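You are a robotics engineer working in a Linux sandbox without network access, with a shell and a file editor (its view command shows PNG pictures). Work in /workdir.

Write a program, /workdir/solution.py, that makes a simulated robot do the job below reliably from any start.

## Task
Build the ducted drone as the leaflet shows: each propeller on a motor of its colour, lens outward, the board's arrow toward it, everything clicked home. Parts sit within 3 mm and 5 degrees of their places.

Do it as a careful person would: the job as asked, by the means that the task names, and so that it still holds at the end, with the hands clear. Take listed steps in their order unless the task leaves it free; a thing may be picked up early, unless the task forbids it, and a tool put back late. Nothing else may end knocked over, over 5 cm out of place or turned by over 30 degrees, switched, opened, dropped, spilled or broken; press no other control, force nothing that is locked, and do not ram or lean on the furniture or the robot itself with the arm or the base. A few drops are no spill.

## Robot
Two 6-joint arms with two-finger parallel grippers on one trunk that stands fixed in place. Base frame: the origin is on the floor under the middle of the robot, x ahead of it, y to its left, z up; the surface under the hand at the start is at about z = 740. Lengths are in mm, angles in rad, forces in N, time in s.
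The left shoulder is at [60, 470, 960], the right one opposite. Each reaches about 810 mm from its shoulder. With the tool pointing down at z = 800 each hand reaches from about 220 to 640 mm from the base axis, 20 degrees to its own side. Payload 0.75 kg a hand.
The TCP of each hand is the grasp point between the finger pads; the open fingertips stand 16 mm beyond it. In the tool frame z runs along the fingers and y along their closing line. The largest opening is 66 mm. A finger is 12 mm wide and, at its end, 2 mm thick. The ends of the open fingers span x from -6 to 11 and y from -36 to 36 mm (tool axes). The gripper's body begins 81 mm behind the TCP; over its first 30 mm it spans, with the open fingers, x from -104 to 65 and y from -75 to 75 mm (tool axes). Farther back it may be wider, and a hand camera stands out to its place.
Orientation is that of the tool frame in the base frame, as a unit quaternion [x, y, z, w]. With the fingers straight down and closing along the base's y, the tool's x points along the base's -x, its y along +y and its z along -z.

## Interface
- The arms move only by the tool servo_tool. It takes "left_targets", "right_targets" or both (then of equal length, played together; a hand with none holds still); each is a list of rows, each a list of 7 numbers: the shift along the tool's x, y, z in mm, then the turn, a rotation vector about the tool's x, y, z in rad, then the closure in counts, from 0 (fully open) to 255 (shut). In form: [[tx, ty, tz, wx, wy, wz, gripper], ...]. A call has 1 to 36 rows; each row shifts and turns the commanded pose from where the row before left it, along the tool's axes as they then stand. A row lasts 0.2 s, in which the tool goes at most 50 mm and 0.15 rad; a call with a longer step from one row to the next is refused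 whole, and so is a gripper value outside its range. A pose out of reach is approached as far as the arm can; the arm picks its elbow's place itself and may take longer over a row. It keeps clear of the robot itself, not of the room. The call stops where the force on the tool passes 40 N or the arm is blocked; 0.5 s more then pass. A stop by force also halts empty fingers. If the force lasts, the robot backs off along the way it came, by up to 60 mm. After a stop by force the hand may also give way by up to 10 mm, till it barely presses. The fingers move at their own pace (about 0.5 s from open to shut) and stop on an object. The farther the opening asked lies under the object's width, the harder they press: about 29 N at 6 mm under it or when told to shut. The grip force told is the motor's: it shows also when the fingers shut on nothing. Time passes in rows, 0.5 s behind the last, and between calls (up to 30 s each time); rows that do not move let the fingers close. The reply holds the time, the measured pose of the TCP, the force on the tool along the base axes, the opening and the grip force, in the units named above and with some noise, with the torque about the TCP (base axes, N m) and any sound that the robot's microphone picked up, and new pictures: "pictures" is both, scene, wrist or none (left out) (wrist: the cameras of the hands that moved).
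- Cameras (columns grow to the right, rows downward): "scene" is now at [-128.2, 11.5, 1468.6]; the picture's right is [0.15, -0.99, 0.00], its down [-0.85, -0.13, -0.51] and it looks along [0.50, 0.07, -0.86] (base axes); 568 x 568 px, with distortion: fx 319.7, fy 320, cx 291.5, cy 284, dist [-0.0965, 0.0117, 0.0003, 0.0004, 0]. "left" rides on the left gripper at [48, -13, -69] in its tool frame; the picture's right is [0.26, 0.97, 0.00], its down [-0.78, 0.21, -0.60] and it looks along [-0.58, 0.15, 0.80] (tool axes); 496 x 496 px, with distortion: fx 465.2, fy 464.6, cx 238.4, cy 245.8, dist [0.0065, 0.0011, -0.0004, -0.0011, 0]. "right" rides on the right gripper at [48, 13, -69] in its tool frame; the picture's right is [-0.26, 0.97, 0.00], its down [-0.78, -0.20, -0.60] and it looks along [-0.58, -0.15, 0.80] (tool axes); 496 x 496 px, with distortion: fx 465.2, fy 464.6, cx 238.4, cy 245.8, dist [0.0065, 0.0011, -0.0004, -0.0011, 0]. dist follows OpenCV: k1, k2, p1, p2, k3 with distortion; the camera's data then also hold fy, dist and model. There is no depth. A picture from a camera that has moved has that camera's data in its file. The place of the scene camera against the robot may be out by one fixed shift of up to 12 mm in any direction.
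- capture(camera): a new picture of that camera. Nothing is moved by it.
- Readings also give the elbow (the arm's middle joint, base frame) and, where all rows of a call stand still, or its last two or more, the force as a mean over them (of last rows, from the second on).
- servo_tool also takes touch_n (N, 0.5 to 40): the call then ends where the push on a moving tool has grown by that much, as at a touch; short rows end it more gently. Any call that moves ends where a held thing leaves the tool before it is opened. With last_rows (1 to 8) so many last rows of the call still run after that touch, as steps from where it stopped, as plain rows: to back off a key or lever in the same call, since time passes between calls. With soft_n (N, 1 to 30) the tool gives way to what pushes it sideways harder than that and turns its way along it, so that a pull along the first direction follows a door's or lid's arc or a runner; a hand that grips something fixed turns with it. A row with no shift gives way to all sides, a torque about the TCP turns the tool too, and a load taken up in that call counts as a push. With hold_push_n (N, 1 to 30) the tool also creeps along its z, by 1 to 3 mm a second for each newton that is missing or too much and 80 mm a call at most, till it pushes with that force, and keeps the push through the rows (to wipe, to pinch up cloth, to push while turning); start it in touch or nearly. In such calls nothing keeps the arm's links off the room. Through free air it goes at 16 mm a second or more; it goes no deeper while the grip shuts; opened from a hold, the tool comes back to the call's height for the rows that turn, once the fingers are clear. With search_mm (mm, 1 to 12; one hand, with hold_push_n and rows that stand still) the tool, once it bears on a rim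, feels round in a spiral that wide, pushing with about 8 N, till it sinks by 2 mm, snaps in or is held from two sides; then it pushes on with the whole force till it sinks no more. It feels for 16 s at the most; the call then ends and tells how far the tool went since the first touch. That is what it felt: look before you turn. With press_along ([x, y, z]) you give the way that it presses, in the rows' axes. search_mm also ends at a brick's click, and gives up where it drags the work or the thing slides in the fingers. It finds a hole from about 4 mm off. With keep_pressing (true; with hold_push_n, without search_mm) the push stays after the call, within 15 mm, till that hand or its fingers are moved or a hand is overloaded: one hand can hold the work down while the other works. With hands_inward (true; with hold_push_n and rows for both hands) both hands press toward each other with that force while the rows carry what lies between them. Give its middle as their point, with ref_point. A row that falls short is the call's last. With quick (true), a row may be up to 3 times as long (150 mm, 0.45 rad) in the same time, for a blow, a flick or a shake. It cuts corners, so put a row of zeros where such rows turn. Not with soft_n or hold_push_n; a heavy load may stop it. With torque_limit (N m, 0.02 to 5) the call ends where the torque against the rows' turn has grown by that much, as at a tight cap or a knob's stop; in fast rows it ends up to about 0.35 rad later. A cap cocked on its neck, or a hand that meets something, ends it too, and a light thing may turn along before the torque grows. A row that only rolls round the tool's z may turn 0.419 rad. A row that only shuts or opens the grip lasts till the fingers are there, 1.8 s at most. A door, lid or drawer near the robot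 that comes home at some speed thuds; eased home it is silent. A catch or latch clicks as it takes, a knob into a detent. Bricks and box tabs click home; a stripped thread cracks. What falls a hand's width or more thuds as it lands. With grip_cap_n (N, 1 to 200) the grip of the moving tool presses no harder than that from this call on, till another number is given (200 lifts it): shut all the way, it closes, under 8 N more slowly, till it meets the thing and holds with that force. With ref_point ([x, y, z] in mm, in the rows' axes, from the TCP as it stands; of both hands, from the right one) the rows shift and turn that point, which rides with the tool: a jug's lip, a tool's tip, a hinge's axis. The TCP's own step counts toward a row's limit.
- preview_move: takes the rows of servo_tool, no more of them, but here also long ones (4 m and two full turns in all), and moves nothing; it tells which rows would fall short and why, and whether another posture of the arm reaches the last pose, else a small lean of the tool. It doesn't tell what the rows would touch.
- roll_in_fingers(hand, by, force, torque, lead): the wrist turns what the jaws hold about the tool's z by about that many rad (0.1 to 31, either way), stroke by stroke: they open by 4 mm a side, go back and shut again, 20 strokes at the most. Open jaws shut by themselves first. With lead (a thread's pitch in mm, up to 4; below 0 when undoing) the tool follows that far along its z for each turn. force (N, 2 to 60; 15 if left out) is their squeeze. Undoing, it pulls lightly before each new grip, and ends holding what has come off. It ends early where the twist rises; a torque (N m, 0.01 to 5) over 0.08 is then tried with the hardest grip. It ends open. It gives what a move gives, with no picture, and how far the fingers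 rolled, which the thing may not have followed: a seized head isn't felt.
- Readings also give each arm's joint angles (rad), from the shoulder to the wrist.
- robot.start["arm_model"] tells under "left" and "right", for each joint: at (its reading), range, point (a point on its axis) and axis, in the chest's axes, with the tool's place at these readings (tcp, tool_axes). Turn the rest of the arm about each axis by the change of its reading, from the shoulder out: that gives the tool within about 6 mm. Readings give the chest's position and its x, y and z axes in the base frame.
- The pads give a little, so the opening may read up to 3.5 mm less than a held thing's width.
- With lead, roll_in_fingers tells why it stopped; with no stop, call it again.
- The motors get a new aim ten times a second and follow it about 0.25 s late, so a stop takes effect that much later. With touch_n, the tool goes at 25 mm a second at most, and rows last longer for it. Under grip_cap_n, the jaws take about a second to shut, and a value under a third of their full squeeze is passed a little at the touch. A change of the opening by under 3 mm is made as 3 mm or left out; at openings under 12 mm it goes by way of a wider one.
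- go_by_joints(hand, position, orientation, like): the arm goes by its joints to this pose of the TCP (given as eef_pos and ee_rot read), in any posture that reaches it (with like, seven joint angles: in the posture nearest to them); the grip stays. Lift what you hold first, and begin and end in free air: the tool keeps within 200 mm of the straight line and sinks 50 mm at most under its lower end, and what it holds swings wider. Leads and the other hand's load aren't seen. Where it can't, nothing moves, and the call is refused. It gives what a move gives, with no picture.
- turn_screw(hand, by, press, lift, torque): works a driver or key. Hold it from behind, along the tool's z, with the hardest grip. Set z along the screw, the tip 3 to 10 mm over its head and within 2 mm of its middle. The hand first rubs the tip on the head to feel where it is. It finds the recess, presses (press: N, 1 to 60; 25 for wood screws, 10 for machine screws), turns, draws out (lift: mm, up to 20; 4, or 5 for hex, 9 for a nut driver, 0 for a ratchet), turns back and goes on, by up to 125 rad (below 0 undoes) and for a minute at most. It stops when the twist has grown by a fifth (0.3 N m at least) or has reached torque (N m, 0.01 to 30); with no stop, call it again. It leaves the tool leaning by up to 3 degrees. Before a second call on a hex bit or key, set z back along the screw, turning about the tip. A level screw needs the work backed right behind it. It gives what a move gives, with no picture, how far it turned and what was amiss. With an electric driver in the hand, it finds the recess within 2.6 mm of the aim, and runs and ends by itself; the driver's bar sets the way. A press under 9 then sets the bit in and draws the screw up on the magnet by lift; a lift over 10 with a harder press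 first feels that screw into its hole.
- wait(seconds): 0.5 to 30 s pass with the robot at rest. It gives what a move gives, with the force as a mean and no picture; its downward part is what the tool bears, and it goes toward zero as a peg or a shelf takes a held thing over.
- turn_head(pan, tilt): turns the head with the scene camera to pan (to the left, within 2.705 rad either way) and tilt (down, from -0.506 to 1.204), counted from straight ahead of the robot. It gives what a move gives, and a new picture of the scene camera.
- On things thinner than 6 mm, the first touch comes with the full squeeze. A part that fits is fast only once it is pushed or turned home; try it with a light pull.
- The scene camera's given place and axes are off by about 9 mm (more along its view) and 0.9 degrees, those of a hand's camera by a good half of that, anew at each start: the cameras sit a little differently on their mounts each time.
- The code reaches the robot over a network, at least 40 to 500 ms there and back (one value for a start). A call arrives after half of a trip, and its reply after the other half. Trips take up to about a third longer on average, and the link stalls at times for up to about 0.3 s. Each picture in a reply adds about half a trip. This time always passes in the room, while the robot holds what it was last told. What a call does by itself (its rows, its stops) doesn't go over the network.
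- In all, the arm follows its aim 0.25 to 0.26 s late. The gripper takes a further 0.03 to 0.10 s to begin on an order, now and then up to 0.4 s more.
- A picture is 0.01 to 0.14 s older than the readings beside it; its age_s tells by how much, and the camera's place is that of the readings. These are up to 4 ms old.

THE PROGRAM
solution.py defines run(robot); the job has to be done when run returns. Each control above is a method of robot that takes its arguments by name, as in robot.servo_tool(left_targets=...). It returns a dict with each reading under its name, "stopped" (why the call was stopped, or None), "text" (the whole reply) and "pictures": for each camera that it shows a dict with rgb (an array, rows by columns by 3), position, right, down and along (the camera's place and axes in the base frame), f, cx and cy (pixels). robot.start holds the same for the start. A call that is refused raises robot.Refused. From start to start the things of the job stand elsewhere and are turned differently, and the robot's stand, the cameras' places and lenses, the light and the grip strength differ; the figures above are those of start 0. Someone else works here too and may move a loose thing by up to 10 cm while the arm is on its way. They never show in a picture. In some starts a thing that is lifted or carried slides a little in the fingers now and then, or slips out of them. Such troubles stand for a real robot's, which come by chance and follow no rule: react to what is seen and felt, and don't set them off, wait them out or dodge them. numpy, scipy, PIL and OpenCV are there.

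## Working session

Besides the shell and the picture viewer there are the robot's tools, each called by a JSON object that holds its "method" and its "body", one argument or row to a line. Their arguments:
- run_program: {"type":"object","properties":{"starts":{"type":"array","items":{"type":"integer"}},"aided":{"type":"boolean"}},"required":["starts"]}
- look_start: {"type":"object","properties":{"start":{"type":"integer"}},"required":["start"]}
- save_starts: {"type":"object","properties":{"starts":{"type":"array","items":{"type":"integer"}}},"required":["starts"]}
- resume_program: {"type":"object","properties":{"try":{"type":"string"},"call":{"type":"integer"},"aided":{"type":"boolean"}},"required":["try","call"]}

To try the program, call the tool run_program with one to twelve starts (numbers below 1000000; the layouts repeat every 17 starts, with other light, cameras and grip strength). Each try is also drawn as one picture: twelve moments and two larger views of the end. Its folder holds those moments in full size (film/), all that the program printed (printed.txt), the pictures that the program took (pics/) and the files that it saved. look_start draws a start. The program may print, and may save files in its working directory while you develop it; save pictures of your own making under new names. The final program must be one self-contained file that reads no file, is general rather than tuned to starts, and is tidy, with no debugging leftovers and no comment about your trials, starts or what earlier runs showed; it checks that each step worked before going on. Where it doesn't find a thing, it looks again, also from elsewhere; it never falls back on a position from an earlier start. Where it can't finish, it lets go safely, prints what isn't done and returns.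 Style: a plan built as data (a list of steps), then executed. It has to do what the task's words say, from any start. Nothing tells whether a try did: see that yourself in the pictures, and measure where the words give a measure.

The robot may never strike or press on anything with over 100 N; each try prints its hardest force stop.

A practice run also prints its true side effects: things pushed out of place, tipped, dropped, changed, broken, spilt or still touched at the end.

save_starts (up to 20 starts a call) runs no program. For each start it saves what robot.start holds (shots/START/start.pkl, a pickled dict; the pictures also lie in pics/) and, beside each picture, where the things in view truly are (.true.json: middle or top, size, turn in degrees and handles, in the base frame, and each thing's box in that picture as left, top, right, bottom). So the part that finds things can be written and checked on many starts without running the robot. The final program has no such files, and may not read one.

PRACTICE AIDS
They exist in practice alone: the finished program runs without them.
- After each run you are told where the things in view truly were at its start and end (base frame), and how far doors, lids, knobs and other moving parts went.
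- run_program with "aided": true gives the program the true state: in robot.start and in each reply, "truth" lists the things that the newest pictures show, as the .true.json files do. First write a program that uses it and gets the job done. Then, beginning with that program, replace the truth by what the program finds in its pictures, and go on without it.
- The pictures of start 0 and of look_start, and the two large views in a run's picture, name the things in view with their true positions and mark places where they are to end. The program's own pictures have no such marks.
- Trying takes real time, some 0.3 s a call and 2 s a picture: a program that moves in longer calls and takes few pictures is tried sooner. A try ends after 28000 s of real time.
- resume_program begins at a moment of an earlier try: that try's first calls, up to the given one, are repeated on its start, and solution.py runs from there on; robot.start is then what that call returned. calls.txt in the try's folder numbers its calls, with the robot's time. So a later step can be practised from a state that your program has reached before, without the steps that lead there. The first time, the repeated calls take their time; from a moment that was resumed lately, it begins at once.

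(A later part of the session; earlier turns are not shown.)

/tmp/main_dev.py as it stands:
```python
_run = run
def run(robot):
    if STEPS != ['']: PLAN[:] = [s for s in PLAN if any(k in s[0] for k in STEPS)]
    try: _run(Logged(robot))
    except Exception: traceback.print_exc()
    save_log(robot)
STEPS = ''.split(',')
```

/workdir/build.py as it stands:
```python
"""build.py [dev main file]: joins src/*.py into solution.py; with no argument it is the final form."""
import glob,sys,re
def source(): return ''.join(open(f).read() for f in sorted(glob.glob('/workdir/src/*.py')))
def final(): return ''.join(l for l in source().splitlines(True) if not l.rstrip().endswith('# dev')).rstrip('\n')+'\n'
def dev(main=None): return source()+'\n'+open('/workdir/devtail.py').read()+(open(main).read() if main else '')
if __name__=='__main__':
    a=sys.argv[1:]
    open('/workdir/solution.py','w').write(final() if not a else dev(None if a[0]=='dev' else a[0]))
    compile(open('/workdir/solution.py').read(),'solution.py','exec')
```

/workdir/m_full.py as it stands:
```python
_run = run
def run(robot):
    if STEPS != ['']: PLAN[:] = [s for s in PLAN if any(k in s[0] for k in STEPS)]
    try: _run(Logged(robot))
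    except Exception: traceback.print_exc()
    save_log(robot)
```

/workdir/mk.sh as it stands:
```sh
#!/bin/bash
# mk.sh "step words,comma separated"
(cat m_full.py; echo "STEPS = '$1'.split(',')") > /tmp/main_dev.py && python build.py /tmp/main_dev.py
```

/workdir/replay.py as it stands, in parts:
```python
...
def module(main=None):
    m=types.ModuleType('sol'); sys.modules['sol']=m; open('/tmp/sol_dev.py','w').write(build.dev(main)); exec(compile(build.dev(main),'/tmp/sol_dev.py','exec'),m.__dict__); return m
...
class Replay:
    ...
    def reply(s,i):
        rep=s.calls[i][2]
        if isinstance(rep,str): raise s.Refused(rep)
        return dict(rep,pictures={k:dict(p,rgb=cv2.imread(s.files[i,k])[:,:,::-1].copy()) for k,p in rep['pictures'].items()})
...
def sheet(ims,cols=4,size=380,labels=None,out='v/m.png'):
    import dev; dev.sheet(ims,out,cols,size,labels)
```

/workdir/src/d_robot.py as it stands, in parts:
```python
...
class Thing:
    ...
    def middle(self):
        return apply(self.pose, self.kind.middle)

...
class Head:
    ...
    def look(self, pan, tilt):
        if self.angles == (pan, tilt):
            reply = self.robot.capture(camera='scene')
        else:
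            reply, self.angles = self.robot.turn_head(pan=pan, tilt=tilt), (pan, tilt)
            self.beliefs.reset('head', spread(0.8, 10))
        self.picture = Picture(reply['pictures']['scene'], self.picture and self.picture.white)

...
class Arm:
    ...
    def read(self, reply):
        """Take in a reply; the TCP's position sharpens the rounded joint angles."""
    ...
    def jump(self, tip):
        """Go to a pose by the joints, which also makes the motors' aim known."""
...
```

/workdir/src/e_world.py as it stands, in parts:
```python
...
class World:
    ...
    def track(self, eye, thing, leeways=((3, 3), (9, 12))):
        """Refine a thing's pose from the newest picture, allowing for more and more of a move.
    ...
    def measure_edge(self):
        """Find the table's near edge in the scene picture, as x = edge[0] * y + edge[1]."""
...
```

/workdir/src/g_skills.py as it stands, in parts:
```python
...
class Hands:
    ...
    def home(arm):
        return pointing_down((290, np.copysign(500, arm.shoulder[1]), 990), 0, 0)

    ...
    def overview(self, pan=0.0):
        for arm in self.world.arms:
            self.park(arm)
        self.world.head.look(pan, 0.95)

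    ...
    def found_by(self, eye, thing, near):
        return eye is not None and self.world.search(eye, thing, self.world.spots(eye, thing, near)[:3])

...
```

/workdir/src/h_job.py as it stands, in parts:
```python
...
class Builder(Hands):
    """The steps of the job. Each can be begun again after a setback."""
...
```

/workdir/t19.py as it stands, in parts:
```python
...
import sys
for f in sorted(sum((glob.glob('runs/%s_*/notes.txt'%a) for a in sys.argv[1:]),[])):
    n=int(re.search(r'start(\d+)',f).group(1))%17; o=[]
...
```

{"method": "run_program", "body": {
  "starts": [68,69,70,71,72,73,74,75,76,77]
}}

```text
start 68: the program ran to its end; ended at 1159 s after 346 calls; force stops 0; side effects: none; picture: runs/025_start68/film.png
truly, at the start (base frame, mm): ducted drone chassis middle [485.0, 48.0, 753.0], turned -91.0 degrees; flight board middle [445.0, -141.0, 756.0], turned -90.0 degrees; duct middle [401.0, 405.0, 757.0], turned -107.0 degrees; small green propeller middle [330.0, -151.0, 758.0], turned -90.0 degrees; duct middle [514.0, 371.0, 757.0], turned -107.0 degrees; small pink propeller middle [378.0, -151.0, 758.0], turned -90.0 degrees; duct middle [367.0, 293.0, 757.0], turned -107.0 degrees; small pink propeller middle [330.0, -255.0, 758.0], turned -90.0 degrees; duct middle [480.0, 258.0, 757.0], turned -107.0 degrees; small green propeller middle [378.0, -255.0, 758.0], turned -90.0 degrees; nose camera middle [442.0, -207.0, 758.0], turned -90.0 degrees; tail antenna middle [295.0, -133.0, 753.0], turned 77.0 degrees; canopy middle [519.0, -172.0, 758.0], turned 88.0 degrees; clip-in battery middle [552.0, -239.0, 757.0], turned -164.0 degrees; small parts tray middle [442.0, -203.0, 749.0], turned -90.0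 degrees; duct tray middle [441.0, 332.0, 745.0], turned -107.0 degrees
truly, at the end (base frame, mm): ducted drone chassis middle [326.0, 31.0, 753.0], turned -89.0 degrees; duct middle [278.0, 94.0, 759.0], turned -43.0 degrees; small green propeller middle [374.0, -33.0, 764.0], turned -134.0 degrees; duct middle [280.0, -34.0, 759.0], turned -45.0 degrees; small pink propeller middle [372.0, 95.0, 764.0], turned -133.0 degrees; duct middle [372.0, 95.0, 759.0], turned 160.0 degrees; small pink propeller middle [280.0, -34.0, 764.0], turned -121.0 degrees; duct middle [374.0, -33.0, 759.0], turned 162.0 degrees; small green propeller middle [278.0, 94.0, 764.0], turned -89.0 degrees; nose camera middle [266.0, 30.0, 760.0], turned -89.0 degrees; tail antenna middle [382.0, 32.0, 775.0], turned 108.0 degrees; canopy middle [326.0, 31.0, 760.0], turned 91.0 degrees; clip-in battery middle [326.0, 31.0, 778.0], turned 90.0 degrees; duct tray middle [441.0, 332.0, 745.0], turned -107.0 degrees; small parts tray middle [441.0, -204.0, 749.0], turned -90.0 degrees
The drone is built.

start 69: the program ran to its end; ended at 889 s after 327 calls; force stops 0; side effects: none; picture: runs/025_start69/film.png
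truly, at the start (base frame, mm): ducted drone chassis middle [432.0, 104.0, 753.0], turned -92.0 degrees; flight board middle [416.0, -102.0, 756.0], turned -98.0 degrees; duct middle [335.0, 424.0, 757.0], turned -92.0 degrees; small green propeller middle [300.0, -95.0, 758.0], turned -98.0 degrees; duct middle [446.0, 413.0, 757.0], turned 167.0 degrees; small pink propeller middle [347.0, -102.0, 758.0], turned -98.0 degrees; duct middle [335.0, 286.0, 757.0], turned 173.0 degrees; small pink propeller middle [285.0, -198.0, 758.0], turned -98.0 degrees; duct middle [448.0, 301.0, 757.0], turned -92.0 degrees; small green propeller middle [333.0, -205.0, 758.0], turned -98.0 degrees; nose camera middle [410.0, -188.0, 758.0], turned 128.0 degrees; tail antenna middle [388.0, -32.0, 748.0], turned 101.0 degrees; canopy middle [481.0, -162.0, 758.0], turned -6.0 degrees; clip-in battery middle [499.0, -244.0, 757.0], turned 88.0 degrees; small parts tray middle [403.0, -163.0, 749.0], turned -98.0 degrees; duct tray middle [392.0, 363.0, 745.0], turned -92.0 degrees
truly, at the end (base frame, mm): ducted drone chassis middle [321.0, 87.0, 753.0], turned -47.0 degrees; duct middle [243.0, 102.0, 759.0], turned -64.0 degrees; small green propeller middle [399.0, 72.0, 764.0], turned -47.0 degrees; duct middle [330.0, 8.0, 759.0], turned 106.0 degrees; small pink propeller middle [330.0, 8.0, 764.0], turned -124.0 degrees; duct middle [313.0, 166.0, 759.0], turned 140.0 degrees; small pink propeller middle [313.0, 166.0, 764.0], turned -108.0 degrees; duct middle [399.0, 72.0, 759.0], turned -78.0 degrees; small green propeller middle [243.0, 102.0, 764.0], turned 133.0 degrees; nose camera middle [277.0, 46.0, 760.0], turned -47.0 degrees; tail antenna middle [363.0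, 125.0, 775.0], turned 26.0 degrees; canopy middle [321.0, 87.0, 760.0], turned -48.0 degrees; clip-in battery middle [321.0, 87.0, 778.0], turned 132.0 degrees; duct tray middle [392.0, 362.0, 745.0], turned -92.0 degrees; small parts tray middle [404.0, -162.0, 749.0], turned -98.0 degrees
The drone is built.

start 70: the program ran to its end; ended at 860 s after 317 calls; force stops 0; side effects: none; picture: runs/025_start70/film.png
truly, at the start (base frame, mm): ducted drone chassis middle [426.0, 54.0, 753.0], turned -81.0 degrees; flight board middle [403.0, -160.0, 756.0], turned -93.0 degrees; duct middle [338.0, 418.0, 757.0], turned -95.0 degrees; small green propeller middle [287.0, -164.0, 758.0], turned -93.0 degrees; duct middle [455.0, 408.0, 757.0], turned -95.0 degrees; small pink propeller middle [335.0, -167.0, 758.0], turned -93.0 degrees; duct middle [311.0, 300.0, 757.0], turned -118.0 degrees; small pink propeller middle [282.0, -268.0, 758.0], turned -93.0 degrees; duct middle [445.0, 291.0, 757.0], turned -95.0 degrees; small green propeller middle [330.0, -270.0, 758.0], turned -93.0 degrees; nose camera middle [454.0, -275.0, 758.0], turned -175.0 degrees; tail antenna middle [348.0, -91.0, 748.0], turned -87.0 degrees; canopy middle [498.0, -165.0, 758.0], turned -135.0 degrees; clip-in battery middle [570.0, -286.0, 752.0], turned -55.0 degrees; small parts tray middle [396.0, -222.0, 749.0], turned -93.0 degrees; duct tray middle [392.0, 355.0, 745.0], turned -95.0 degrees
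truly, at the end (base frame, mm): ducted drone chassis middle [325.0, 32.0, 753.0], turned -81.0 degrees; duct middle [381.0, -24.0, 759.0], turned 150.0 degrees; small green propeller middle [381.0, -24.0, 764.0], turned -125.0 degrees; duct middle [288.0, -39.0, 759.0], turned -127.0 degrees; small pink propeller middle [288.0, -39.0, 764.0], turned -112.0 degrees; duct middle [361.0, 102.0, 759.0], turned 175.0 degrees; small pink propeller middle [361.0, 102.0, 764.0], turned 37.0 degrees; duct middle [268.0, 88.0, 759.0], turned 3.0 degrees; small green propeller middle [268.0, 88.0, 764.0], turned -110.0 degrees; nose camera middle [265.0, 22.0, 760.0], turned -80.0 degrees; tail antenna middle [380.0, 41.0, 775.0], turned 134.0 degrees; canopy middle [325.0, 32.0, 760.0], turned -81.0 degrees; clip-in battery middle [325.0, 32.0, 778.0], turned -81.0 degrees; duct tray middle [392.0, 355.0, 745.0], turned -95.0 degrees; small parts tray middle [396.0, -222.0, 749.0], turned -93.0 degrees
The drone is built.

start 71: the program ran to its end; ended at 922 s after 367 calls; force stops 0; side effects: none; picture: runs/025_start71/film.png
truly, at the start (base frame, mm): ducted drone chassis middle [553.0, 49.0, 753.0], turned 21.0 degrees; flight board middle [485.0, -157.0, 756.0], turned -79.0 degrees; duct middle [436.0, 411.0, 757.0], turned -95.0 degrees; small green propeller middle [373.0, -187.0, 758.0], turned -79.0 degrees; duct middle [553.0, 400.0, 757.0], turned -95.0 degrees; small pink propeller middle [420.0, -179.0, 758.0], turned -79.0 degrees; duct middle [438.0, 286.0, 757.0], turned -100.0 degrees; small pink propeller middle [392.0, -290.0, 758.0], turned -79.0 degrees; duct middle [542.0, 282.0, 757.0], turned -95.0 degrees; small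 green propeller middle [439.0, -281.0, 758.0], turned -79.0 degrees; nose camera middle [527.0, -118.0, 758.0], turned 107.0 degrees; tail antenna middle [469.0, -111.0, 754.0], turned 51.0 degrees; canopy middle [566.0, -155.0, 758.0], turned -79.0 degrees; clip-in battery middle [612.0, -266.0, 757.0], turned -125.0 degrees; small parts tray middle [493.0, -218.0, 749.0], turned -79.0 degrees; duct tray middle [489.0, 347.0, 745.0], turned -95.0 degrees
truly, at the end (base frame, mm): ducted drone chassis middle [391.0, -7.0, 753.0], turned 8.0 degrees; duct middle [449.0, 48.0, 759.0], turned 154.0 degrees; small green propeller middle [449.0, 48.0, 764.0], turned -127.0 degrees; duct middle [335.0, -63.0, 759.0], turned 153.0 degrees; small pink propeller middle [461.0, -45.0, 764.0], turned -129.0 degrees; duct middle [322.0, 31.0, 759.0], turned -124.0 degrees; small pink propeller middle [322.0, 31.0, 764.0], turned -174.0 degrees; duct middle [461.0, -45.0, 759.0], turned 153.0 degrees; small green propeller middle [335.0, -63.0, 764.0], turned -126.0 degrees; nose camera middle [400.0, -68.0, 760.0], turned 8.0 degrees; tail antenna middle [384.0, 48.0, 775.0], turned -131.0 degrees; canopy middle [392.0, -7.0, 760.0], turned 8.0 degrees; clip-in battery middle [392.0, -8.0, 778.0], turned 7.0 degrees; duct tray middle [489.0, 347.0, 745.0], turned -95.0 degrees; small parts tray middle [493.0, -218.0, 749.0], turned -80.0 degrees
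The drone is built.

start 72: the program ran to its end; ended at 864 s after 346 calls; force stops 0; side effects: none; picture: runs/025_start72/film.png
truly, at the start (base frame, mm): ducted drone chassis middle [519.0, -21.0, 753.0], turned 26.0 degrees; flight board middle [441.0, -230.0, 756.0], turned -91.0 degrees; duct middle [361.0, 316.0, 757.0], turned 38.0 degrees; small green propeller middle [325.0, -238.0, 758.0], turned -91.0 degrees; duct middle [495.0, 318.0, 757.0], turned -89.0 degrees; small pink propeller middle [373.0, -239.0, 758.0], turned -91.0 degrees; duct middle [379.0, 197.0, 757.0], turned -89.0 degrees; small pink propeller middle [324.0, -342.0, 758.0], turned -91.0 degrees; duct middle [497.0, 200.0, 757.0], turned -89.0 degrees; small green propeller middle [372.0, -343.0, 758.0], turned -91.0 degrees; nose camera middle [478.0, -295.0, 758.0], turned -31.0 degrees; tail antenna middle [382.0, -411.0, 752.0], turned -72.0 degrees; canopy middle [641.0, -245.0, 753.0], turned -173.0 degrees; clip-in battery middle [529.0, -275.0, 757.0], turned -1.0 degrees; small parts tray middle [437.0, -291.0, 749.0], turned -91.0 degrees; duct tray middle [437.0, 257.0, 745.0], turned -89.0 degrees
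truly, at the end (base frame, mm): ducted drone chassis middle [343.0, 4.0, 753.0], turned -4.0 degrees; duct middle [411.0, 46.0, 759.0], turned -77.0 degrees; small green propeller middle [411.0, 46.0, 764.0], turned -124.0 degrees; duct middle [404.0, -48.0, 759.0], turned 113.0 degrees; small pink propeller middle [283.0, 55.0, 764.0], turned -110.0 degrees; duct middle [283.0, 55.0, 759.0], turned -93.0 degrees; small pink propeller middle [404.0, -48.0, 764.0], turned -126.0 degrees; duct middle [276.0, -38.0, 759.0], turned 116.0 degrees; small green propeller middle [276.0, -38.0, 764.0], turned -123.0 degrees; nose camera middle [339.0, -57.0, 760.0], turned -4.0 degrees; tail antenna middle [348.0, 59.0, 775.0], turned 122.0 degrees; canopy middle [344.0, 4.0, 760.0], turned 176.0 degrees; clip-in battery middle [344.0, 3.0, 779.0], turned -4.0 degrees; small parts tray middle [436.0, -292.0, 749.0], turned -91.0 degrees; duct tray middle [437.0, 257.0, 745.0], turned -89.0 degrees
58 Setback on the way to fit the canopy: the canopy is not where it was
The drone is built.

start 73: the program ran to its end; ended at 847 s after 316 calls; force stops 0; side effects: none; picture: runs/025_start73/film.png
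truly, at the start (base frame, mm): ducted drone chassis middle [510.0, -33.0, 753.0], turned -153.0 degrees; flight board middle [458.0, -287.0, 756.0], turned -91.0 degrees; duct middle [394.0, 311.0, 757.0], turned -95.0 degrees; small green propeller middle [342.0, -295.0, 758.0], turned -91.0 degrees; duct middle [512.0, 301.0, 757.0], turned -95.0 degrees; small pink propeller middle [390.0, -296.0, 758.0], turned -91.0 degrees; duct middle [385.0, 193.0, 757.0], turned -95.0 degrees; small pink propeller middle [341.0, -399.0, 758.0], turned -91.0 degrees; duct middle [503.0, 184.0, 757.0], turned -95.0 degrees; small green propeller middle [389.0, -400.0, 758.0], turned -91.0 degrees; nose camera middle [476.0, -346.0, 758.0], turned -79.0 degrees; tail antenna middle [278.0, -259.0, 748.0], turned -174.0 degrees; canopy middle [538.0, -303.0, 758.0], turned -91.0 degrees; clip-in battery middle [562.0, -366.0, 757.0], turned 139.0 degrees; small parts tray middle [453.0, -349.0, 749.0], turned -91.0 degrees; duct tray middle [449.0, 247.0, 745.0], turned -95.0 degrees
truly, at the end (base frame, mm): ducted drone chassis middle [347.0, 12.0, 753.0], turned 177.0 degrees; duct middle [280.0, -32.0, 759.0], turned 128.0 degrees; small green propeller middle [280.0, -32.0, 764.0], turned -122.0 degrees; duct middle [285.0, 62.0, 759.0], turned -52.0 degrees; small pink propeller middle [408.0, -38.0, 764.0], turned -139.0 degrees; duct middle [408.0, -38.0, 759.0], turned 159.0 degrees; small pink propeller middle [285.0, 62.0, 764.0], turned 71.0 degrees; duct middle [413.0, 56.0, 759.0], turned -57.0 degrees; small green propeller middle [413.0, 56.0, 764.0], turned -123.0 degrees; nose camera middle [349.0, 73.0, 760.0], turned 177.0 degrees; tail antenna middle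 [344.0, -44.0, 775.0], turned -98.0 degrees; canopy middle [346.0, 12.0, 760.0], turned -3.0 degrees; clip-in battery middle [346.0, 12.0, 778.0], turned 177.0 degrees; small parts tray middle [454.0, -349.0, 749.0], turned -91.0 degrees; duct tray middle [449.0, 247.0, 745.0], turned -95.0 degrees
The drone is built.

start 74: the program ran to its end; ended at 841 s after 336 calls; force stops 0; side effects: none; picture: runs/025_start74/film.png
truly, at the start (base frame, mm): ducted drone chassis middle [479.0, 36.0, 753.0], turned 2.0 degrees; flight board middle [437.0, -189.0, 756.0], turned -88.0 degrees; duct middle [383.0, 373.0, 757.0], turned -86.0 degrees; small green propeller middle [322.0, -202.0, 758.0], turned -88.0 degrees; duct middle [501.0, 381.0, 757.0], turned -86.0 degrees; small pink propeller middle [370.0, -201.0, 758.0], turned -88.0 degrees; duct middle [391.0, 256.0, 757.0], turned -86.0 degrees; small pink propeller middle [325.0, -306.0, 758.0], turned -88.0 degrees; duct middle [509.0, 263.0, 757.0], turned -86.0 degrees; small green propeller middle [373.0, -305.0, 758.0], turned -88.0 degrees; nose camera middle [457.0, -274.0, 758.0], turned 180.0 degrees; tail antenna middle [289.0, -329.0, 753.0], turned -179.0 degrees; canopy middle [518.0, -201.0, 758.0], turned -88.0 degrees; clip-in battery middle [548.0, -273.0, 757.0], turned 35.0 degrees; small parts tray middle [435.0, -251.0, 749.0], turned -88.0 degrees; duct tray middle [446.0, 318.0, 745.0], turned -86.0 degrees
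truly, at the end (base frame, mm): ducted drone chassis middle [361.0, 4.0, 753.0], turned 1.0 degrees; duct middle [425.0, 53.0, 759.0], turned 171.0 degrees; small green propeller middle [425.0, 53.0, 764.0], turned -134.0 degrees; duct middle [427.0, -41.0, 759.0], turned 104.0 degrees; small pink propeller middle [427.0, -41.0, 764.0], turned -136.0 degrees; duct middle [297.0, 50.0, 759.0], turned -70.0 degrees; small pink propeller middle [297.0, 50.0, 764.0], turned -150.0 degrees; duct middle [299.0, -44.0, 759.0], turned 125.0 degrees; small green propeller middle [299.0, -44.0, 764.0], turned -118.0 degrees; nose camera middle [363.0, -57.0, 760.0], turned 1.0 degrees; tail antenna middle [360.0, 60.0, 775.0], turned 126.0 degrees; canopy middle [362.0, 4.0, 760.0], turned 1.0 degrees; clip-in battery middle [362.0, 4.0, 779.0], turned -179.0 degrees; duct tray middle [446.0, 318.0, 745.0], turned -86.0 degrees; small parts tray middle [436.0, -250.0, 749.0], turned -89.0 degrees
The drone is built.

start 75: the program ran to its end; ended at 1069 s after 353 calls; force stops 0; side effects: none; picture: runs/025_start75/film.png
truly, at the start (base frame, mm): ducted drone chassis middle [537.0, 36.0, 753.0], turned 180.0 degrees; flight board middle [496.0, -164.0, 756.0], turned -95.0 degrees; duct middle [428.0, 390.0, 757.0], turned 172.0 degrees; small green propeller middle [380.0, -164.0, 758.0], turned -95.0 degrees; duct middle [548.0, 373.0, 757.0], turned -100.0 degrees; small pink propeller middle [427.0, -168.0, 758.0], turned -95.0 degrees; duct middle [445.0, 255.0, 757.0], turned -92.0 degrees; small pink propeller middle [370.0, -268.0, 758.0], turned -95.0 degrees; duct middle [563.0, 251.0, 757.0], turned -92.0 degrees; small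 green propeller middle [418.0, -272.0, 758.0], turned -95.0 degrees; nose camera middle [486.0, -230.0, 758.0], turned -95.0 degrees; tail antenna middle [482.0, -92.0, 748.0], turned -81.0 degrees; canopy middle [574.0, -150.0, 758.0], turned 90.0 degrees; clip-in battery middle [671.0, -134.0, 752.0], turned -15.0 degrees; small parts tray middle [487.0, -226.0, 749.0], turned -95.0 degrees; duct tray middle [505.0, 312.0, 745.0], turned -92.0 degrees
truly, at the end (base frame, mm): ducted drone chassis middle [393.0, 14.0, 753.0], turned 180.0 degrees; duct middle [328.0, -33.0, 759.0], turned 99.0 degrees; small green propeller middle [328.0, -33.0, 764.0], turned -121.0 degrees; duct middle [329.0, 61.0, 759.0], turned -146.0 degrees; small pink propeller middle [329.0, 61.0, 764.0], turned -121.0 degrees; duct middle [456.0, -33.0, 759.0], turned 38.0 degrees; small pink propeller middle [456.0, -33.0, 764.0], turned -137.0 degrees; duct middle [457.0, 61.0, 759.0], turned 164.0 degrees; small green propeller middle [457.0, 61.0, 764.0], turned -135.0 degrees; nose camera middle [393.0, 75.0, 760.0], turned 179.0 degrees; tail antenna middle [392.0, -42.0, 775.0], turned -70.0 degrees; canopy middle [393.0, 14.0, 760.0], turned -180.0 degrees; clip-in battery middle [393.0, 14.0, 778.0], turned -1.0 degrees; duct tray middle [505.0, 312.0, 745.0], turned -92.0 degrees; small parts tray middle [486.0, -226.0, 749.0], turned -95.0 degrees
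The drone is built.

start 76: the program ran to its end; ended at 911 s after 362 calls; force stops 0; side effects: none; picture: runs/025_start76/film.png
truly, at the start (base frame, mm): ducted drone chassis middle [516.0, 8.0, 753.0], turned -17.0 degrees; flight board middle [454.0, -200.0, 756.0], turned -90.0 degrees; duct middle [361.0, 354.0, 757.0], turned 97.0 degrees; small green propeller middle [338.0, -210.0, 758.0], turned -90.0 degrees; duct middle [497.0, 366.0, 757.0], turned -86.0 degrees; small pink propeller middle [386.0, -210.0, 758.0], turned -90.0 degrees; duct middle [388.0, 240.0, 757.0], turned -86.0 degrees; small pink propeller middle [338.0, -314.0, 758.0], turned -90.0 degrees; duct middle [506.0, 249.0, 757.0], turned -86.0 degrees; small green propeller middle [386.0, -314.0, 758.0], turned -90.0 degrees; nose camera middle [295.0, -353.0, 754.0], turned 99.0 degrees; tail antenna middle [363.0, -388.0, 748.0], turned -94.0 degrees; canopy middle [666.0, -198.0, 753.0], turned 151.0 degrees; clip-in battery middle [522.0, -317.0, 757.0], turned -68.0 degrees; small parts tray middle [450.0, -262.0, 749.0], turned -90.0 degrees; duct tray middle [443.0, 303.0, 745.0], turned -86.0 degrees
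truly, at the end (base frame, mm): ducted drone chassis middle [369.0, 2.0, 753.0], turned -16.0 degrees; duct middle [444.0, 30.0, 759.0], turned -29.0 degrees; small green propeller middle [444.0, 30.0, 764.0], turned -121.0 degrees; duct middle [419.0, -60.0, 759.0], turned 89.0 degrees; small pink propeller middle [321.0, 65.0, 764.0], turned -122.0 degrees; duct middle [321.0, 65.0, 759.0], turned -102.0 degrees; small pink propeller middle [419.0, -60.0, 764.0], turned -137.0 degrees; duct middle [295.0, -26.0, 759.0], turned 121.0 degrees; small green propeller middle [295.0, -26.0, 764.0], turned -119.0 degrees; nose camera middle [353.0, -56.0, 760.0], turned -16.0 degrees; tail antenna middle [385.0, 56.0, 775.0], turned -62.0 degrees; canopy middle [370.0, 2.0, 760.0], turned 165.0 degrees; clip-in battery middle [370.0, 2.0, 778.0], turned -15.0 degrees; duct tray middle [443.0, 303.0, 745.0], turned -86.0 degrees; small parts tray middle [451.0, -262.0, 749.0], turned -90.0 degrees
The drone is built.

start 77: the program ran to its end; ended at 877 s after 325 calls; force stops 0; side effects: none; picture: runs/025_start77/film.png
truly, at the start (base frame, mm): ducted drone chassis middle [502.0, 79.0, 753.0], turned -88.0 degrees; flight board middle [441.0, -151.0, 756.0], turned -78.0 degrees; duct middle [394.0, 421.0, 757.0], turned -101.0 degrees; small green propeller middle [330.0, -184.0, 758.0], turned -78.0 degrees; duct middle [509.0, 398.0, 757.0], turned -101.0 degrees; small pink propeller middle [377.0, -174.0, 758.0], turned -78.0 degrees; duct middle [371.0, 305.0, 757.0], turned -101.0 degrees; small pink propeller middle [351.0, -286.0, 758.0], turned -78.0 degrees; duct middle [487.0, 282.0, 757.0], turned -101.0 degrees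; small green propeller middle [398.0, -276.0, 758.0], turned -78.0 degrees; nose camera middle [501.0, -230.0, 758.0], turned 27.0 degrees; tail antenna middle [523.0, -281.0, 753.0], turned 1.0 degrees; canopy middle [500.0, -132.0, 758.0], turned 12.0 degrees; clip-in battery middle [612.0, -80.0, 752.0], turned -17.0 degrees; small parts tray middle [450.0, -212.0, 749.0], turned -78.0 degrees; duct tray middle [440.0, 351.0, 745.0], turned -101.0 degrees
truly, at the end (base frame, mm): ducted drone chassis middle [335.0, 35.0, 753.0], turned -88.0 degrees; duct middle [384.0, -29.0, 759.0], turned 109.0 degrees; small green propeller middle [384.0, -29.0, 764.0], turned -133.0 degrees; duct middle [290.0, -31.0, 759.0], turned 143.0 degrees; small pink propeller middle [290.0, -31.0, 764.0], turned -119.0 degrees; duct middle [380.0, 99.0, 759.0], turned 153.0 degrees; small pink propeller middle [380.0, 99.0, 764.0], turned -135.0 degrees; duct middle [286.0, 97.0, 759.0], turned -14.0 degrees; small green propeller middle [286.0, 97.0, 764.0], turned -118.0 degrees; nose camera middle [275.0, 32.0, 760.0], turned -88.0 degrees; tail antenna middle [391.0, 36.0, 775.0], turned -33.0 degrees; canopy middle [335.0, 34.0, 760.0], turned -88.0 degrees; clip-in battery middle [335.0, 34.0, 778.0], turned -89.0 degrees; duct tray middle [440.0, 351.0, 745.0], turned -101.0 degrees; small parts tray middle [450.0, -212.0, 749.0], turned -78.0 degrees
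The drone is built.
```

```bash
cd /workdir; cat > t21.py <<'E'
import sys,re,glob,replay,numpy as np
ims=[];lab=[]
for d in sorted(glob.glob('runs/%s_*'%sys.argv[1])):
    n=d.split('/')[1]; L=open(d+'/notes.txt').read().splitlines()
    c=[int(l.split()[0]) for l in L if 'STEP fit the nose camera' in l][0]
    R=replay.Replay(n)
    for i in range(c-1,0,-1):
        p=R.reply(i)['pictures']
        if p:
            im=list(p.values())[0]['rgb']; ims.append((255*(im/255)**0.7).astype(np.uint8)); lab.append(n[4:]); break
replay.sheet(ims,4,340,lab)
E
python t21.py 025; grep -h "turn flight" runs/025_*/notes.txt | awk '{$1="";print}' | head -60 | paste - - - 
```

```text
 turn flight board [79. 69. 69. 67.]	 turn flight board [95. 75. 74. 73.]	 turn flight board [103. 77. 75. 79.]
 turn flight board [74. 63. 64. 65.]	 turn flight board [80. 56. 56. 58.]	 turn flight board [104. 80. 79. 80.]
 turn flight board [76. 64. 64. 65.]	 turn flight board [92. 74. 73. 73.]	 turn flight board [106. 80. 81. 78.]
 turn flight board [76. 65. 65. 67.]	 turn flight board [89. 71. 71. 73.]	 turn flight board [98. 79. 79. 78.]
 turn flight board [75. 65. 66. 65.]	 turn flight board [92. 73. 73. 73.]	 turn flight board [101. 78. 76. 78.]
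 turn flight board [73. 64. 62. 63.]	 turn flight board [90. 73. 72. 72.]	 turn flight board [104. 80. 79. 78.]
 turn flight board [82. 67. 68. 67.]	 turn flight board [97. 77. 76. 78.]	 turn flight board [113. 87. 84. 86.]
 turn flight board [76. 65. 64. 64.]	 turn flight board [87. 74. 71. 71.]	 turn flight board [102. 83. 82. 82.]
 turn flight board [75. 64. 65. 66.]	 turn flight board [89. 73. 73. 73.]	 turn flight board [100. 78. 75. 79.]
 turn flight board [78. 66. 65. 65.]	 turn flight board [94. 76. 76. 77.]	 turn flight board [104. 79. 79. 81.]
```

View /workdir/v/m.png

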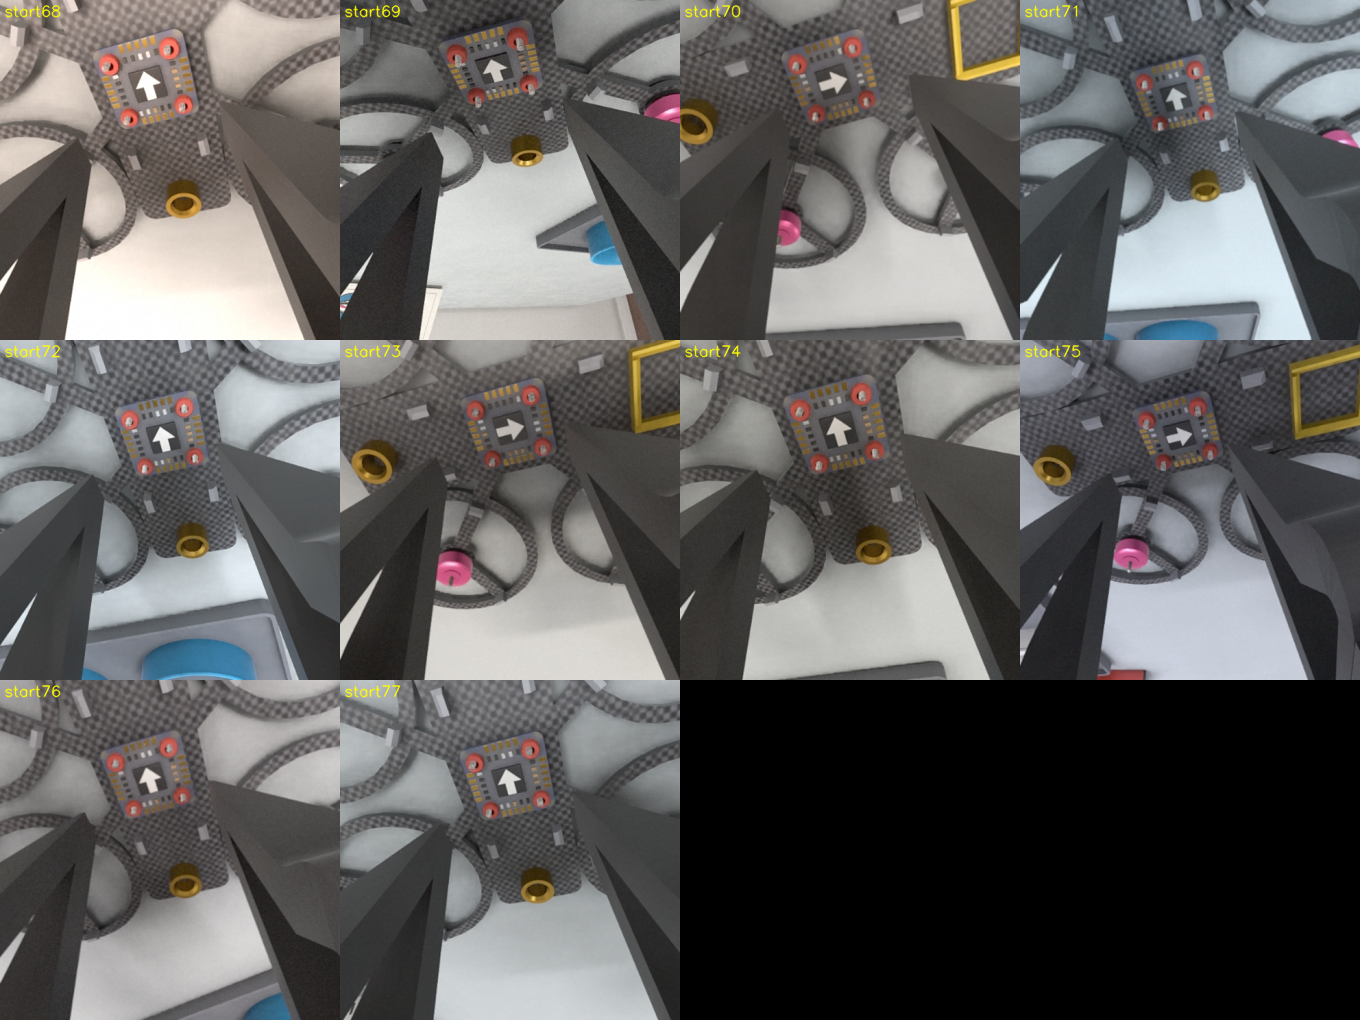

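```bash
cd /workdir; for f in runs/*/notes.txt; do awk -v f=$f '/STEP fit the flight board/{on=1;next} /STEP/{on=0} on && /pressed|heard/{print f, $0}' $f; done | awk '$4>7 || /heard/' | sed 's/\[ */[/g; s/  */ /g' | cut -c1-140 | head -20
```

```text
runs/008_start0/notes.txt 34 pressed 12 [-0.96 0.62 0.13 -0.39 -0.62 1.48] [6.5 15.5 13.6]
runs/008_start0/notes.txt 35 pressed 20 [-1.01 0.65 0.01 -0.37 -0.52 1.47] [10.6 21.5 20.1]
runs/008_start0/notes.txt 36 pressed 28 [-1.33 0.84 0.12 -0.17 -0.43 1.73] [-2.2 -5.8 0.9]
runs/008_start13/notes.txt 46 pressed 12 [0.08 0.29 0.04 -0.33 0.39 0.63] [2.4 3.3 17.2]
runs/008_start13/notes.txt 47 pressed 20 [0.09 0.36 -0.03 -0.27 0.51 0.54] [2.8 4.3 22.7]
runs/008_start13/notes.txt 48 pressed 28 [0.33 0.57 -0.06 -0.12 0.4 -0.04] [9.6 15.1 29.7]
runs/009_start0/notes.txt 36 pressed 10 [0.02 0.12 0.06 0.65 0.88 0.54] [3.3 4.6 16.7] tip [0.08 0.25 -0.42] 27.50
runs/009_start0/notes.txt 37 pressed 17 [-0.08 0.28 0.02 0.65 0.86 0.51] [6.5 11.7 21.1] tip [0.08 0.25 -0.41] 27.50
runs/009_start0/notes.txt 38 pressed 24 [-0.06 0.27 0. 0.69 0.91 0.55] [0.5 -1.1 23.4] tip [0.08 0.25 -0.41] 27.50
runs/009_start0/notes.txt 47 pressed 10 [-0.45 -0.29 0.06 0.22 0.14 0.49] [0.7 0.3 17.2] tip [0.15 -2.51 4.9 ] 0.00
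runs/009_start0/notes.txt 48 pressed 17 [-0.63 -0.36 0.07 0.23 0.18 0.53] [4. -7.1 20.8] tip [0.16 -2.6 4.85] 0.00
runs/009_start0/notes.txt 49 pressed 24 [-0.73 -0.41 0.08 0.24 0.18 0.53] [8.8 -13.3 26.5] tip [0.19 -2.69 4.66] 0.00
runs/009_start0/notes.txt 50 pressed 30 [-0.82 -0.41 0.09 0.25 0.16 0.51] [7.6 -12.4 32.2] tip [0.3 -2.85 4.68] 0.00
runs/009_start10/notes.txt 47 pressed 10 [-0.32 0.13 -0.26 -0.79 -0.4 0.37] [-0.7 -1.8 11.8] tip [0.19 -0.16 0.42] 27.30
runs/009_start10/notes.txt 48 pressed 17 [-0.41 0.17 -0.26 -0.75 -0.26 0.25] [5.1 12.8 20.8] tip [0.19 -0.16 0.42] 27.30
runs/009_start10/notes.txt 49 pressed 24 [-0.48 0.21 -0.36 -0.68 -0.08 -0.18] [9. 16.7 26.5] tip [0.19 -0.16 0.41] 27.30
runs/009_start10/notes.txt 56 pressed 10 [0.23 -0.21 0.11 -0.49 -0.22 0.36] [0.4 2.7 16.8] tip [0.76 0. 5.27] 0.00
runs/009_start10/notes.txt 57 pressed 17 [0.37 -0.32 0.07 -0.46 -0.24 0.37] [3.6 8.6 22.7] tip [0.74 0.06 5.23] 0.00
runs/009_start10/notes.txt 58 pressed 24 [0.45 -0.39 0.04 -0.44 -0.25 0.36] [6.7 10.1 27.1] tip [0.74 0.11 5.23] 0.00
runs/009_start10/notes.txt 59 pressed 30 [0.45 -0.38 0.03 -0.38 -0.12 0.32] [10.5 19.5 31.6] tip [1.1 0.63 5.34] 0.00
```

```bash
cd /workdir; cp -r src old/src_ctx8; awk 'length>120 && !/# dev$/ {print FILENAME":"FNR": "length}' src/*.py | cut -d/ -f2 | tr '\n' ';'; echo; python build.py; python - <<'E'
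import ast,re,collections
s=open('solution.py').read(); t=ast.parse(s)
words=collections.Counter(re.findall(r'[A-Za-z_]\w*',s))
for n in ast.walk(t):
    if isinstance(n,(ast.FunctionDef,ast.ClassDef)) and words[n.name]<2: print('unused def',n.name)
    if isinstance(n,ast.Name) and isinstance(n.ctx,ast.Store) and words[n.id]<2: print('unused name',n.id)
loads={n.attr for n in ast.walk(t) if isinstance(n,ast.Attribute) and isinstance(n.ctx,ast.Load)}
for n in ast.walk(t):
    if isinstance(n,ast.Attribute) and isinstance(n.ctx,ast.Store) and n.attr not in loads: print('unused attr',n.attr)
for f in ast.walk(t):
    if isinstance(f,ast.FunctionDef):
        st={n.id for n in ast.walk(f) if isinstance(n,ast.Name) and isinstance(n.ctx,ast.Store)}|{a.arg for a in f.args.args}
        ld={n.id for n in ast.walk(f) if isinstance(n,ast.Name) and isinstance(n.ctx,ast.Load)}
        if st-ld-{'_','self'}: print('unused local',f.name,st-ld-{'_','self'})
print('no docstring:',[f.name for f in ast.walk(t) if isinstance(f,(ast.FunctionDef,ast.ClassDef)) and not ast.get_docstring(f)])
print(len(s.splitlines()),len(s))
E
./mk.sh ""; python -m pyflakes --version; python -m black --version
```

```text
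b_shapes.py:108: 123;c_pictures.py:170: 130;c_pictures.py:197: 131;c_pictures.py:216: 126;c_s_kinds.py:3: 121;c_s_kinds.py:81: 127;c_s_kinds.py:85: 124;c_s_kinds.py:95: 123;c_s_kinds.py:98: 130;d_robot.py:237: 123;e_world.py:29: 122;e_world.py:36: 143;e_world.py:41: 127;e_world.py:129: 124;e_world.py:142: 129;e_world.py:243: 121;e_world.py:253: 126;e_world.py:273: 127;f_choosing.py:10: 133;f_choosing.py:20: 122;f_choosing.py:31: 124;f_choosing.py:119: 122;f_choosing.py:152: 124;f_choosing.py:160: 128;f_choosing.py:204: 121;f_choosing.py:205: 129;f_choosing.py:213: 130;f_choosing.py:216: 122;f_choosing.py:223: 147;f_choosing.py:227: 130;g_skills.py:86: 130;g_skills.py:252: 133;g_skills.py:258: 124;g_skills.py:271: 123;h_job.py:12: 140;h_job.py:148: 124;h_job.py:149: 135;
unused def __len__
unused def __getitem__
unused local hand_over {'cost'}
no docstring: ['rot', 'rotvec', 'rx', 'ry', 'rz', 'pose', 'flat', 'raised', 'inv', 'apply', 'length', 'heading', 'join', 'box', 'cylinder', 'patch', 'oblong', 'chassis_shape', 'board_shape', 'camera_shape', 'canopy_shape', 'antenna_shape', 'propeller_shape', 'duct_shape', 'battery_shape', 'tray_shape', 'fingers_shape', 'sample', 'blurred', 'tips_of', 'grasp_costs', 'release_gap', 'run', '__init__', 'moved', 'at', '__init__', 'colour_cast', 'project', 'rays', 'shows', '__init__', 'mask', '__init__', '__len__', 'keep', '__init__', 'moved', '__init__', '__init__', '__getitem__', 'reset', 'loosen', 'rows', '__init__', 'local', 'pose', 'middle', 'slopes', '__init__', 'look', 'camera', 'camera_slopes', '__init__', 'extra', 'tip_at', 'allows', 'reading_for', 'tip', 'camera', 'slopes', 'sees', 'camera_slopes', 'take', 'look', 'set_gap', '__init__', 'clicks', 'held', 'empty_arms', 'scenery', '__init__', 'obstacles', '__init__', 'other', 'home',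 'park', 'overview', 'found_by', 'pick', 'put_down', 'carry', 'clicked', 'survey', 'place_chassis', 'seats', 'fit', 'distance', 'residual', 'covered', 'reaching', 'stretch', 'clearance', 'tip', 'check', 'tip', 'poised', 'look', 'tip']
2027 104593
python3.13: No module named pyflakes
python3.13: No module named black
```

```bash
cd /workdir; cat replay.py; cat st1.py; ls shots snaps | head -60 | tr '\n' ' '; ls runs | tr '\n' ' ' | cut -c1-1500
```

```text
import glob,pickle,sys,types,cv2,numpy as np,build
def module(main=None):
    m=types.ModuleType('sol'); sys.modules['sol']=m; open('/tmp/sol_dev.py','w').write(build.dev(main)); exec(compile(build.dev(main),'/tmp/sol_dev.py','exec'),m.__dict__); return m
def folder(name): 
    f=glob.glob('runs/%s'%name) or glob.glob('runs/%s*'%name); assert len(f)==1,f; return f[0]
class Done(BaseException): pass
class Replay:
    replay=True
    class Refused(Exception): pass
    def __init__(s,name,stop=None):
        s.dir=folder(name); D=pickle.load(open(s.dir+'/log.pkl','rb')); s.start,s.calls,s.i,s.stop=D['start'],D['calls'],0,stop
        files=sorted(f for f in glob.glob(s.dir+'/pics/*.png')); n=sum(len(c[2]['pictures']) for c in s.calls if isinstance(c[2],dict)); s.files={}; it=iter(files[len(files)-n:])
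        for i,c in enumerate(s.calls):
            if isinstance(c[2],dict):
                for k in sorted(c[2]['pictures']): s.files[i,k]=next(it); assert k in s.files[i,k]
    def reply(s,i):
        rep=s.calls[i][2]
        if isinstance(rep,str): raise s.Refused(rep)
        return dict(rep,pictures={k:dict(p,rgb=cv2.imread(s.files[i,k])[:,:,::-1].copy()) for k,p in rep['pictures'].items()})
    def __getattr__(s,name):
        def call(**kw):
            if s.i>=len(s.calls) or s.i==s.stop: raise Done()
            n,k,rep=s.calls[s.i]
            if n!=name or set(k)!=set(kw) or k.get('pictures')!=kw.get('pictures'): print('replay diverges at call',s.i+1,n,name); raise Done()
            s.i+=1; return s.reply(s.i-1)
        return call
def drawn(entries,scale=2,crop=True):
    out=[]
    for n,name,tag,o,off,share in entries:
        p=o.picture; c=(o.pixels.min(0)+o.pixels.max(0))/2; h=int(np.clip(np.ptp(o.pixels,axis=0).max()*0.62+8,30,p.size[0]//2)) if crop else p.size[0]//2
        x0,y0=np.clip((c-h).astype(int),0,p.size-2*h); k=600/(2*h)
        img=cv2.resize(np.clip(255*(p.rgb[y0:y0+2*h,x0:x0+2*h]/255)**0.75,0,255).astype(np.uint8),(600,600),interpolation=cv2.INTER_CUBIC)
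        P=lambda q: tuple(np.round(((q-(x0,y0)+0.5)*k-0.5)*16).astype(int))
        for q,nr,f in zip(o.pixels,o.normals,off):
            if np.isfinite(f): cv2.line(img,P(q),P(q+f*nr),(255,255,0),1,cv2.LINE_AA,4)
            cv2.circle(img,P(q),24,(0,255,255) if np.isfinite(f) else (255,0,0),-1,cv2.LINE_AA,4)
        cv2.putText(img,'%d %s %.2f'%(n,name,share),(4,24),0,0.9,(255,255,0),2); out.append(img)
    return out
def sheet(ims,cols=4,size=380,labels=None,out='v/m.png'):
    import dev; dev.sheet(ims,out,cols,size,labels)
import glob,re,sys,collections
rows=[]
for f in sorted(glob.glob('runs/01[2346789]_*/notes.txt')+glob.glob('runs/02*/notes.txt')):
    if len(sys.argv)>1 and f[5:8]<sys.argv[1]: continue
    cur=None; tilt=None
    for l in open(f):
        m=re.search(r'STEP (.*) time',l)
        if m: cur=dict(run=f.split('/')[1],step=m.group(1),went=[],lean=None,sb=[]); rows.append(cur); continue
        if cur is None: continue
        m=re.search(r'fingers share.*tilt ([\d.]+)',l)
        if m: tilt=180-float(m.group(1))
        if re.search(r'^\s*\d+ grip',l): cur['lean']=tilt
        m=re.search(r'went to ([\d.]+)',l)
        if m: cur['went'].append(float(m.group(1)))
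        if 'SETBACK' in l: cur['sb'].append(l.split('SETBACK')[1].strip()[:50])
ent={'board':11,'camera':5.2,'canopy':11,'antenna':9,'propeller':7,'duct':20,'battery':7.2}
for k,e in ent.items():
    print(k)
    d=collections.defaultdict(list)
    for r in rows:
        if k in r['step'] and r['went'] and r['lean'] is not None:
            d[int(round(r['lean']/8))*8].append(sum(abs(w-e-8)<.01 for w in r['went']))
    for lean in sorted(d): print('   ',lean,len(d[lean]),dict(collections.Counter(d[lean])))
c=collections.Counter(s for r in rows for s in set(r['sb']))
for s,n in c.most_common(): print(n,s)
shots: 0 1 10 11 12 13 14 15 16 2 3 4 5 6 7 8 9  snaps: 016_start17.pkl 016_start18.pkl 016_start20.pkl 016_start24.pkl 016_start26.pkl 016_start27.pkl 016_start28.pkl 016_start29.pkl 016_start31.pkl 016_start32.pkl 020_start38.pkl 020_start42.pkl 020_start49.pkl 021_start37.pkl 021_start41.pkl 021_start45.pkl 021_start47.pkl 021_start60.pkl 002_start9 003_start9 004_start9 005_start1 006_start12 006_start4 007_start1 007_start10 007_start13 007_start15 007_start16 007_start3 007_start4 007_start8 008_start0 008_start13 009_start0 009_start10 010_start0 010_start15 010_start9 011_start0 011_start15 011_start7 012_start1 012_start13 012_start16 012_start3 012_start7 012_start8 013_start8 014_start1 014_start13 014_start16 014_start2 014_start4 014_start5 014_start6 014_start8 015_start10 015_start11 015_start12 015_start9 016_start17 016_start18 016_start20 016_start24 016_start26 016_start27 016_start28 016_start29 016_start31 016_start32 017_start31 018_start31 019_start0 019_start3 019_start7 020_start35 020_start36 020_start38 020_start40 020_start42 020_start43 020_start48 020_start49 021_start34 021_start37 021_start39 021_start41 021_start44 021_start45 021_start46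 021_start47 021_start50 021_start52 021_start60 021_start66 022_start54 022_start55 022_start56 022_start57 022_start58 022_start59 022_start62 022_start63 023_start0 023_start3 024_start0 024_start3 025_start68 025_start69 025_start70 025_start71 025_start72 025_start73 025_start74 025_start75 025_start76 025_start77 
```

```bash
cd /workdir; cat > t22.py <<'E'
import sys,glob,replay,numpy as np,time
S=replay.module('/tmp/main_dev.py')
truth={0:(442,-203,441,332),1:(403,-163,392,363),2:(396,-222,392,355),3:(493,-218,489,347),4:(437,-291,437,257),5:(453,-349,449,247),6:(435,-251,446,318),7:(487,-226,505,312),8:(450,-262,443,303),9:(450,-212,440,351)}
runs=sorted(g.split('/')[1] for g in glob.glob('runs/02[0125]_*'))[int(sys.argv[1])::2]
for n in runs:
    out=[]
    for hint in sys.argv[2:]:
        b=S.Builder(replay.Replay(n)); w=b.world
        for arm in w.arms: w.track(arm,arm.fingers,()); arm.jump(b.home(arm))
        b.overview(); w.measure_edge(); r=[]
        order=sorted([*w.trays,w.chassis],key=lambda t:-t.kind.radius)
        for t in order:
            if hint=='none': t.last=np.array([450,0,740.])
            if hint=='wrong': t.last=t.last*(1,-1,1)
            ok=b.found_by(w.head,t,t.last)
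            r.append(np.round(t.middle[:2]) if ok else None)
        out.append(r)
    print(n,'SAME' if all(str(o)==str(out[0]) for o in out) else out,flush=True)
E
(python t22.py 0 old none > /tmp/a0 2>&1 &  python t22.py 1 old none > /tmp/a1 2>&1; wait); sed 's/array//g' /tmp/a0 /tmp/a1 | cut -c1-200
```

```text
020_start35 SAME
020_start38 [[([ 435., -293.]), ([433., 258.]), ([517., -20.])], [None, ([435., 257.]), ([520., -21.])]]
020_start42 SAME
020_start48 SAME
021_start34 [[([ 439., -201.]), ([442., 335.]), ([483.,  48.])], [([ 439., -201.]), None, ([486.,  49.])]]
021_start39 [[([ 457., -351.]), ([444., 246.]), ([509., -34.])], [None, ([446., 245.]), ([511., -35.])]]
021_start44 SAME
021_start46 SAME
021_start50 [[([ 405., -151.]), ([405., 367.]), ([461., 101.])], [([ 405., -151.]), None, ([464., 104.])]]
021_start60 [[([ 456., -218.]), ([459., 346.]), ([515.,  72.])], [([ 456., -218.]), None, ([513.,  72.])]]
022_start54 [[([ 494., -213.]), ([492., 353.]), ([556.,  55.])], [([ 494., -213.]), None, ([557.,  55.])]]
022_start56 [[([ 457., -337.]), ([450., 259.]), ([511., -23.])], [None, ([449., 259.]), ([511., -23.])]]
022_start58 SAME
022_start62 SAME
025_start68 [[([ 442., -205.]), ([438., 331.]), ([485.,  46.])], [([ 442., -205.]), None, ([484.,  45.])]]
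025_start70 [[([ 398., -223.]), ([404., 355.]), ([433.,  53.])], [([ 398., -223.]), None, ([432.,  52.])]]
025_start72 [[([ 444., -306.]), ([452., 243.]), ([532., -36.])], [None, ([452., 243.]), ([531., -36.])]]
025_start74 SAME
025_start76 SAME
020_start36 SAME
020_start40 [[([ 441., -228.]), ([452., 341.]), ([484.,  58.])], [([ 441., -228.]), None, ([485.,  59.])]]
020_start43 [[([ 433., -221.]), ([421., 343.]), ([484.,  71.])], [([ 433., -221.]), None, ([481.,  69.])]]
020_start49 [[([ 456., -255.]), ([456., 353.]), ([526.,  19.])], [([ 456., -255.]), None, ([526.,  19.])]]
021_start37 [[([ 473., -209.]), ([470., 356.]), ([533.,  58.])], [([ 473., -209.]), None, ([535.,  59.])]]
021_start41 SAME
021_start45 SAME
021_start47 [[([ 453., -193.]), ([440., 356.]), ([533.,  66.])], [([ 453., -193.]), None, ([536.,  68.])]]
021_start52 SAME
021_start66 [[([ 438., -266.]), ([437., 345.]), ([509.,  10.])], [([ 438., -266.]), None, ([507.,   9.])]]
022_start55 [[([ 448., -286.]), ([455., 263.]), ([534., -16.])], [([479., 290.]), ([470., 265.]), ([548., -15.])]]
022_start57 [[([ 447., -231.]), ([456., 339.]), ([490.,  56.])], [([ 447., -231.]), None, ([488.,  55.])]]
022_start59 SAME
022_start63 [[([ 456., -321.]), ([448., 233.]), ([506., -46.])], [([427., 194.]), ([428., 223.]), ([484., -48.])]]
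025_start69 SAME
025_start71 [[([ 494., -212.]), ([492., 355.]), ([556.,  56.])], [([ 494., -212.]), None, ([555.,  56.])]]
025_start73 [[([ 453., -349.]), ([446., 248.]), ([509., -33.])], [None, ([445., 249.]), ([507., -31.])]]
025_start75 SAME
025_start77 [[([ 446., -207.]), ([437., 357.]), ([497.,  84.])], [([ 446., -207.]), None, ([498.,  84.])]]
```

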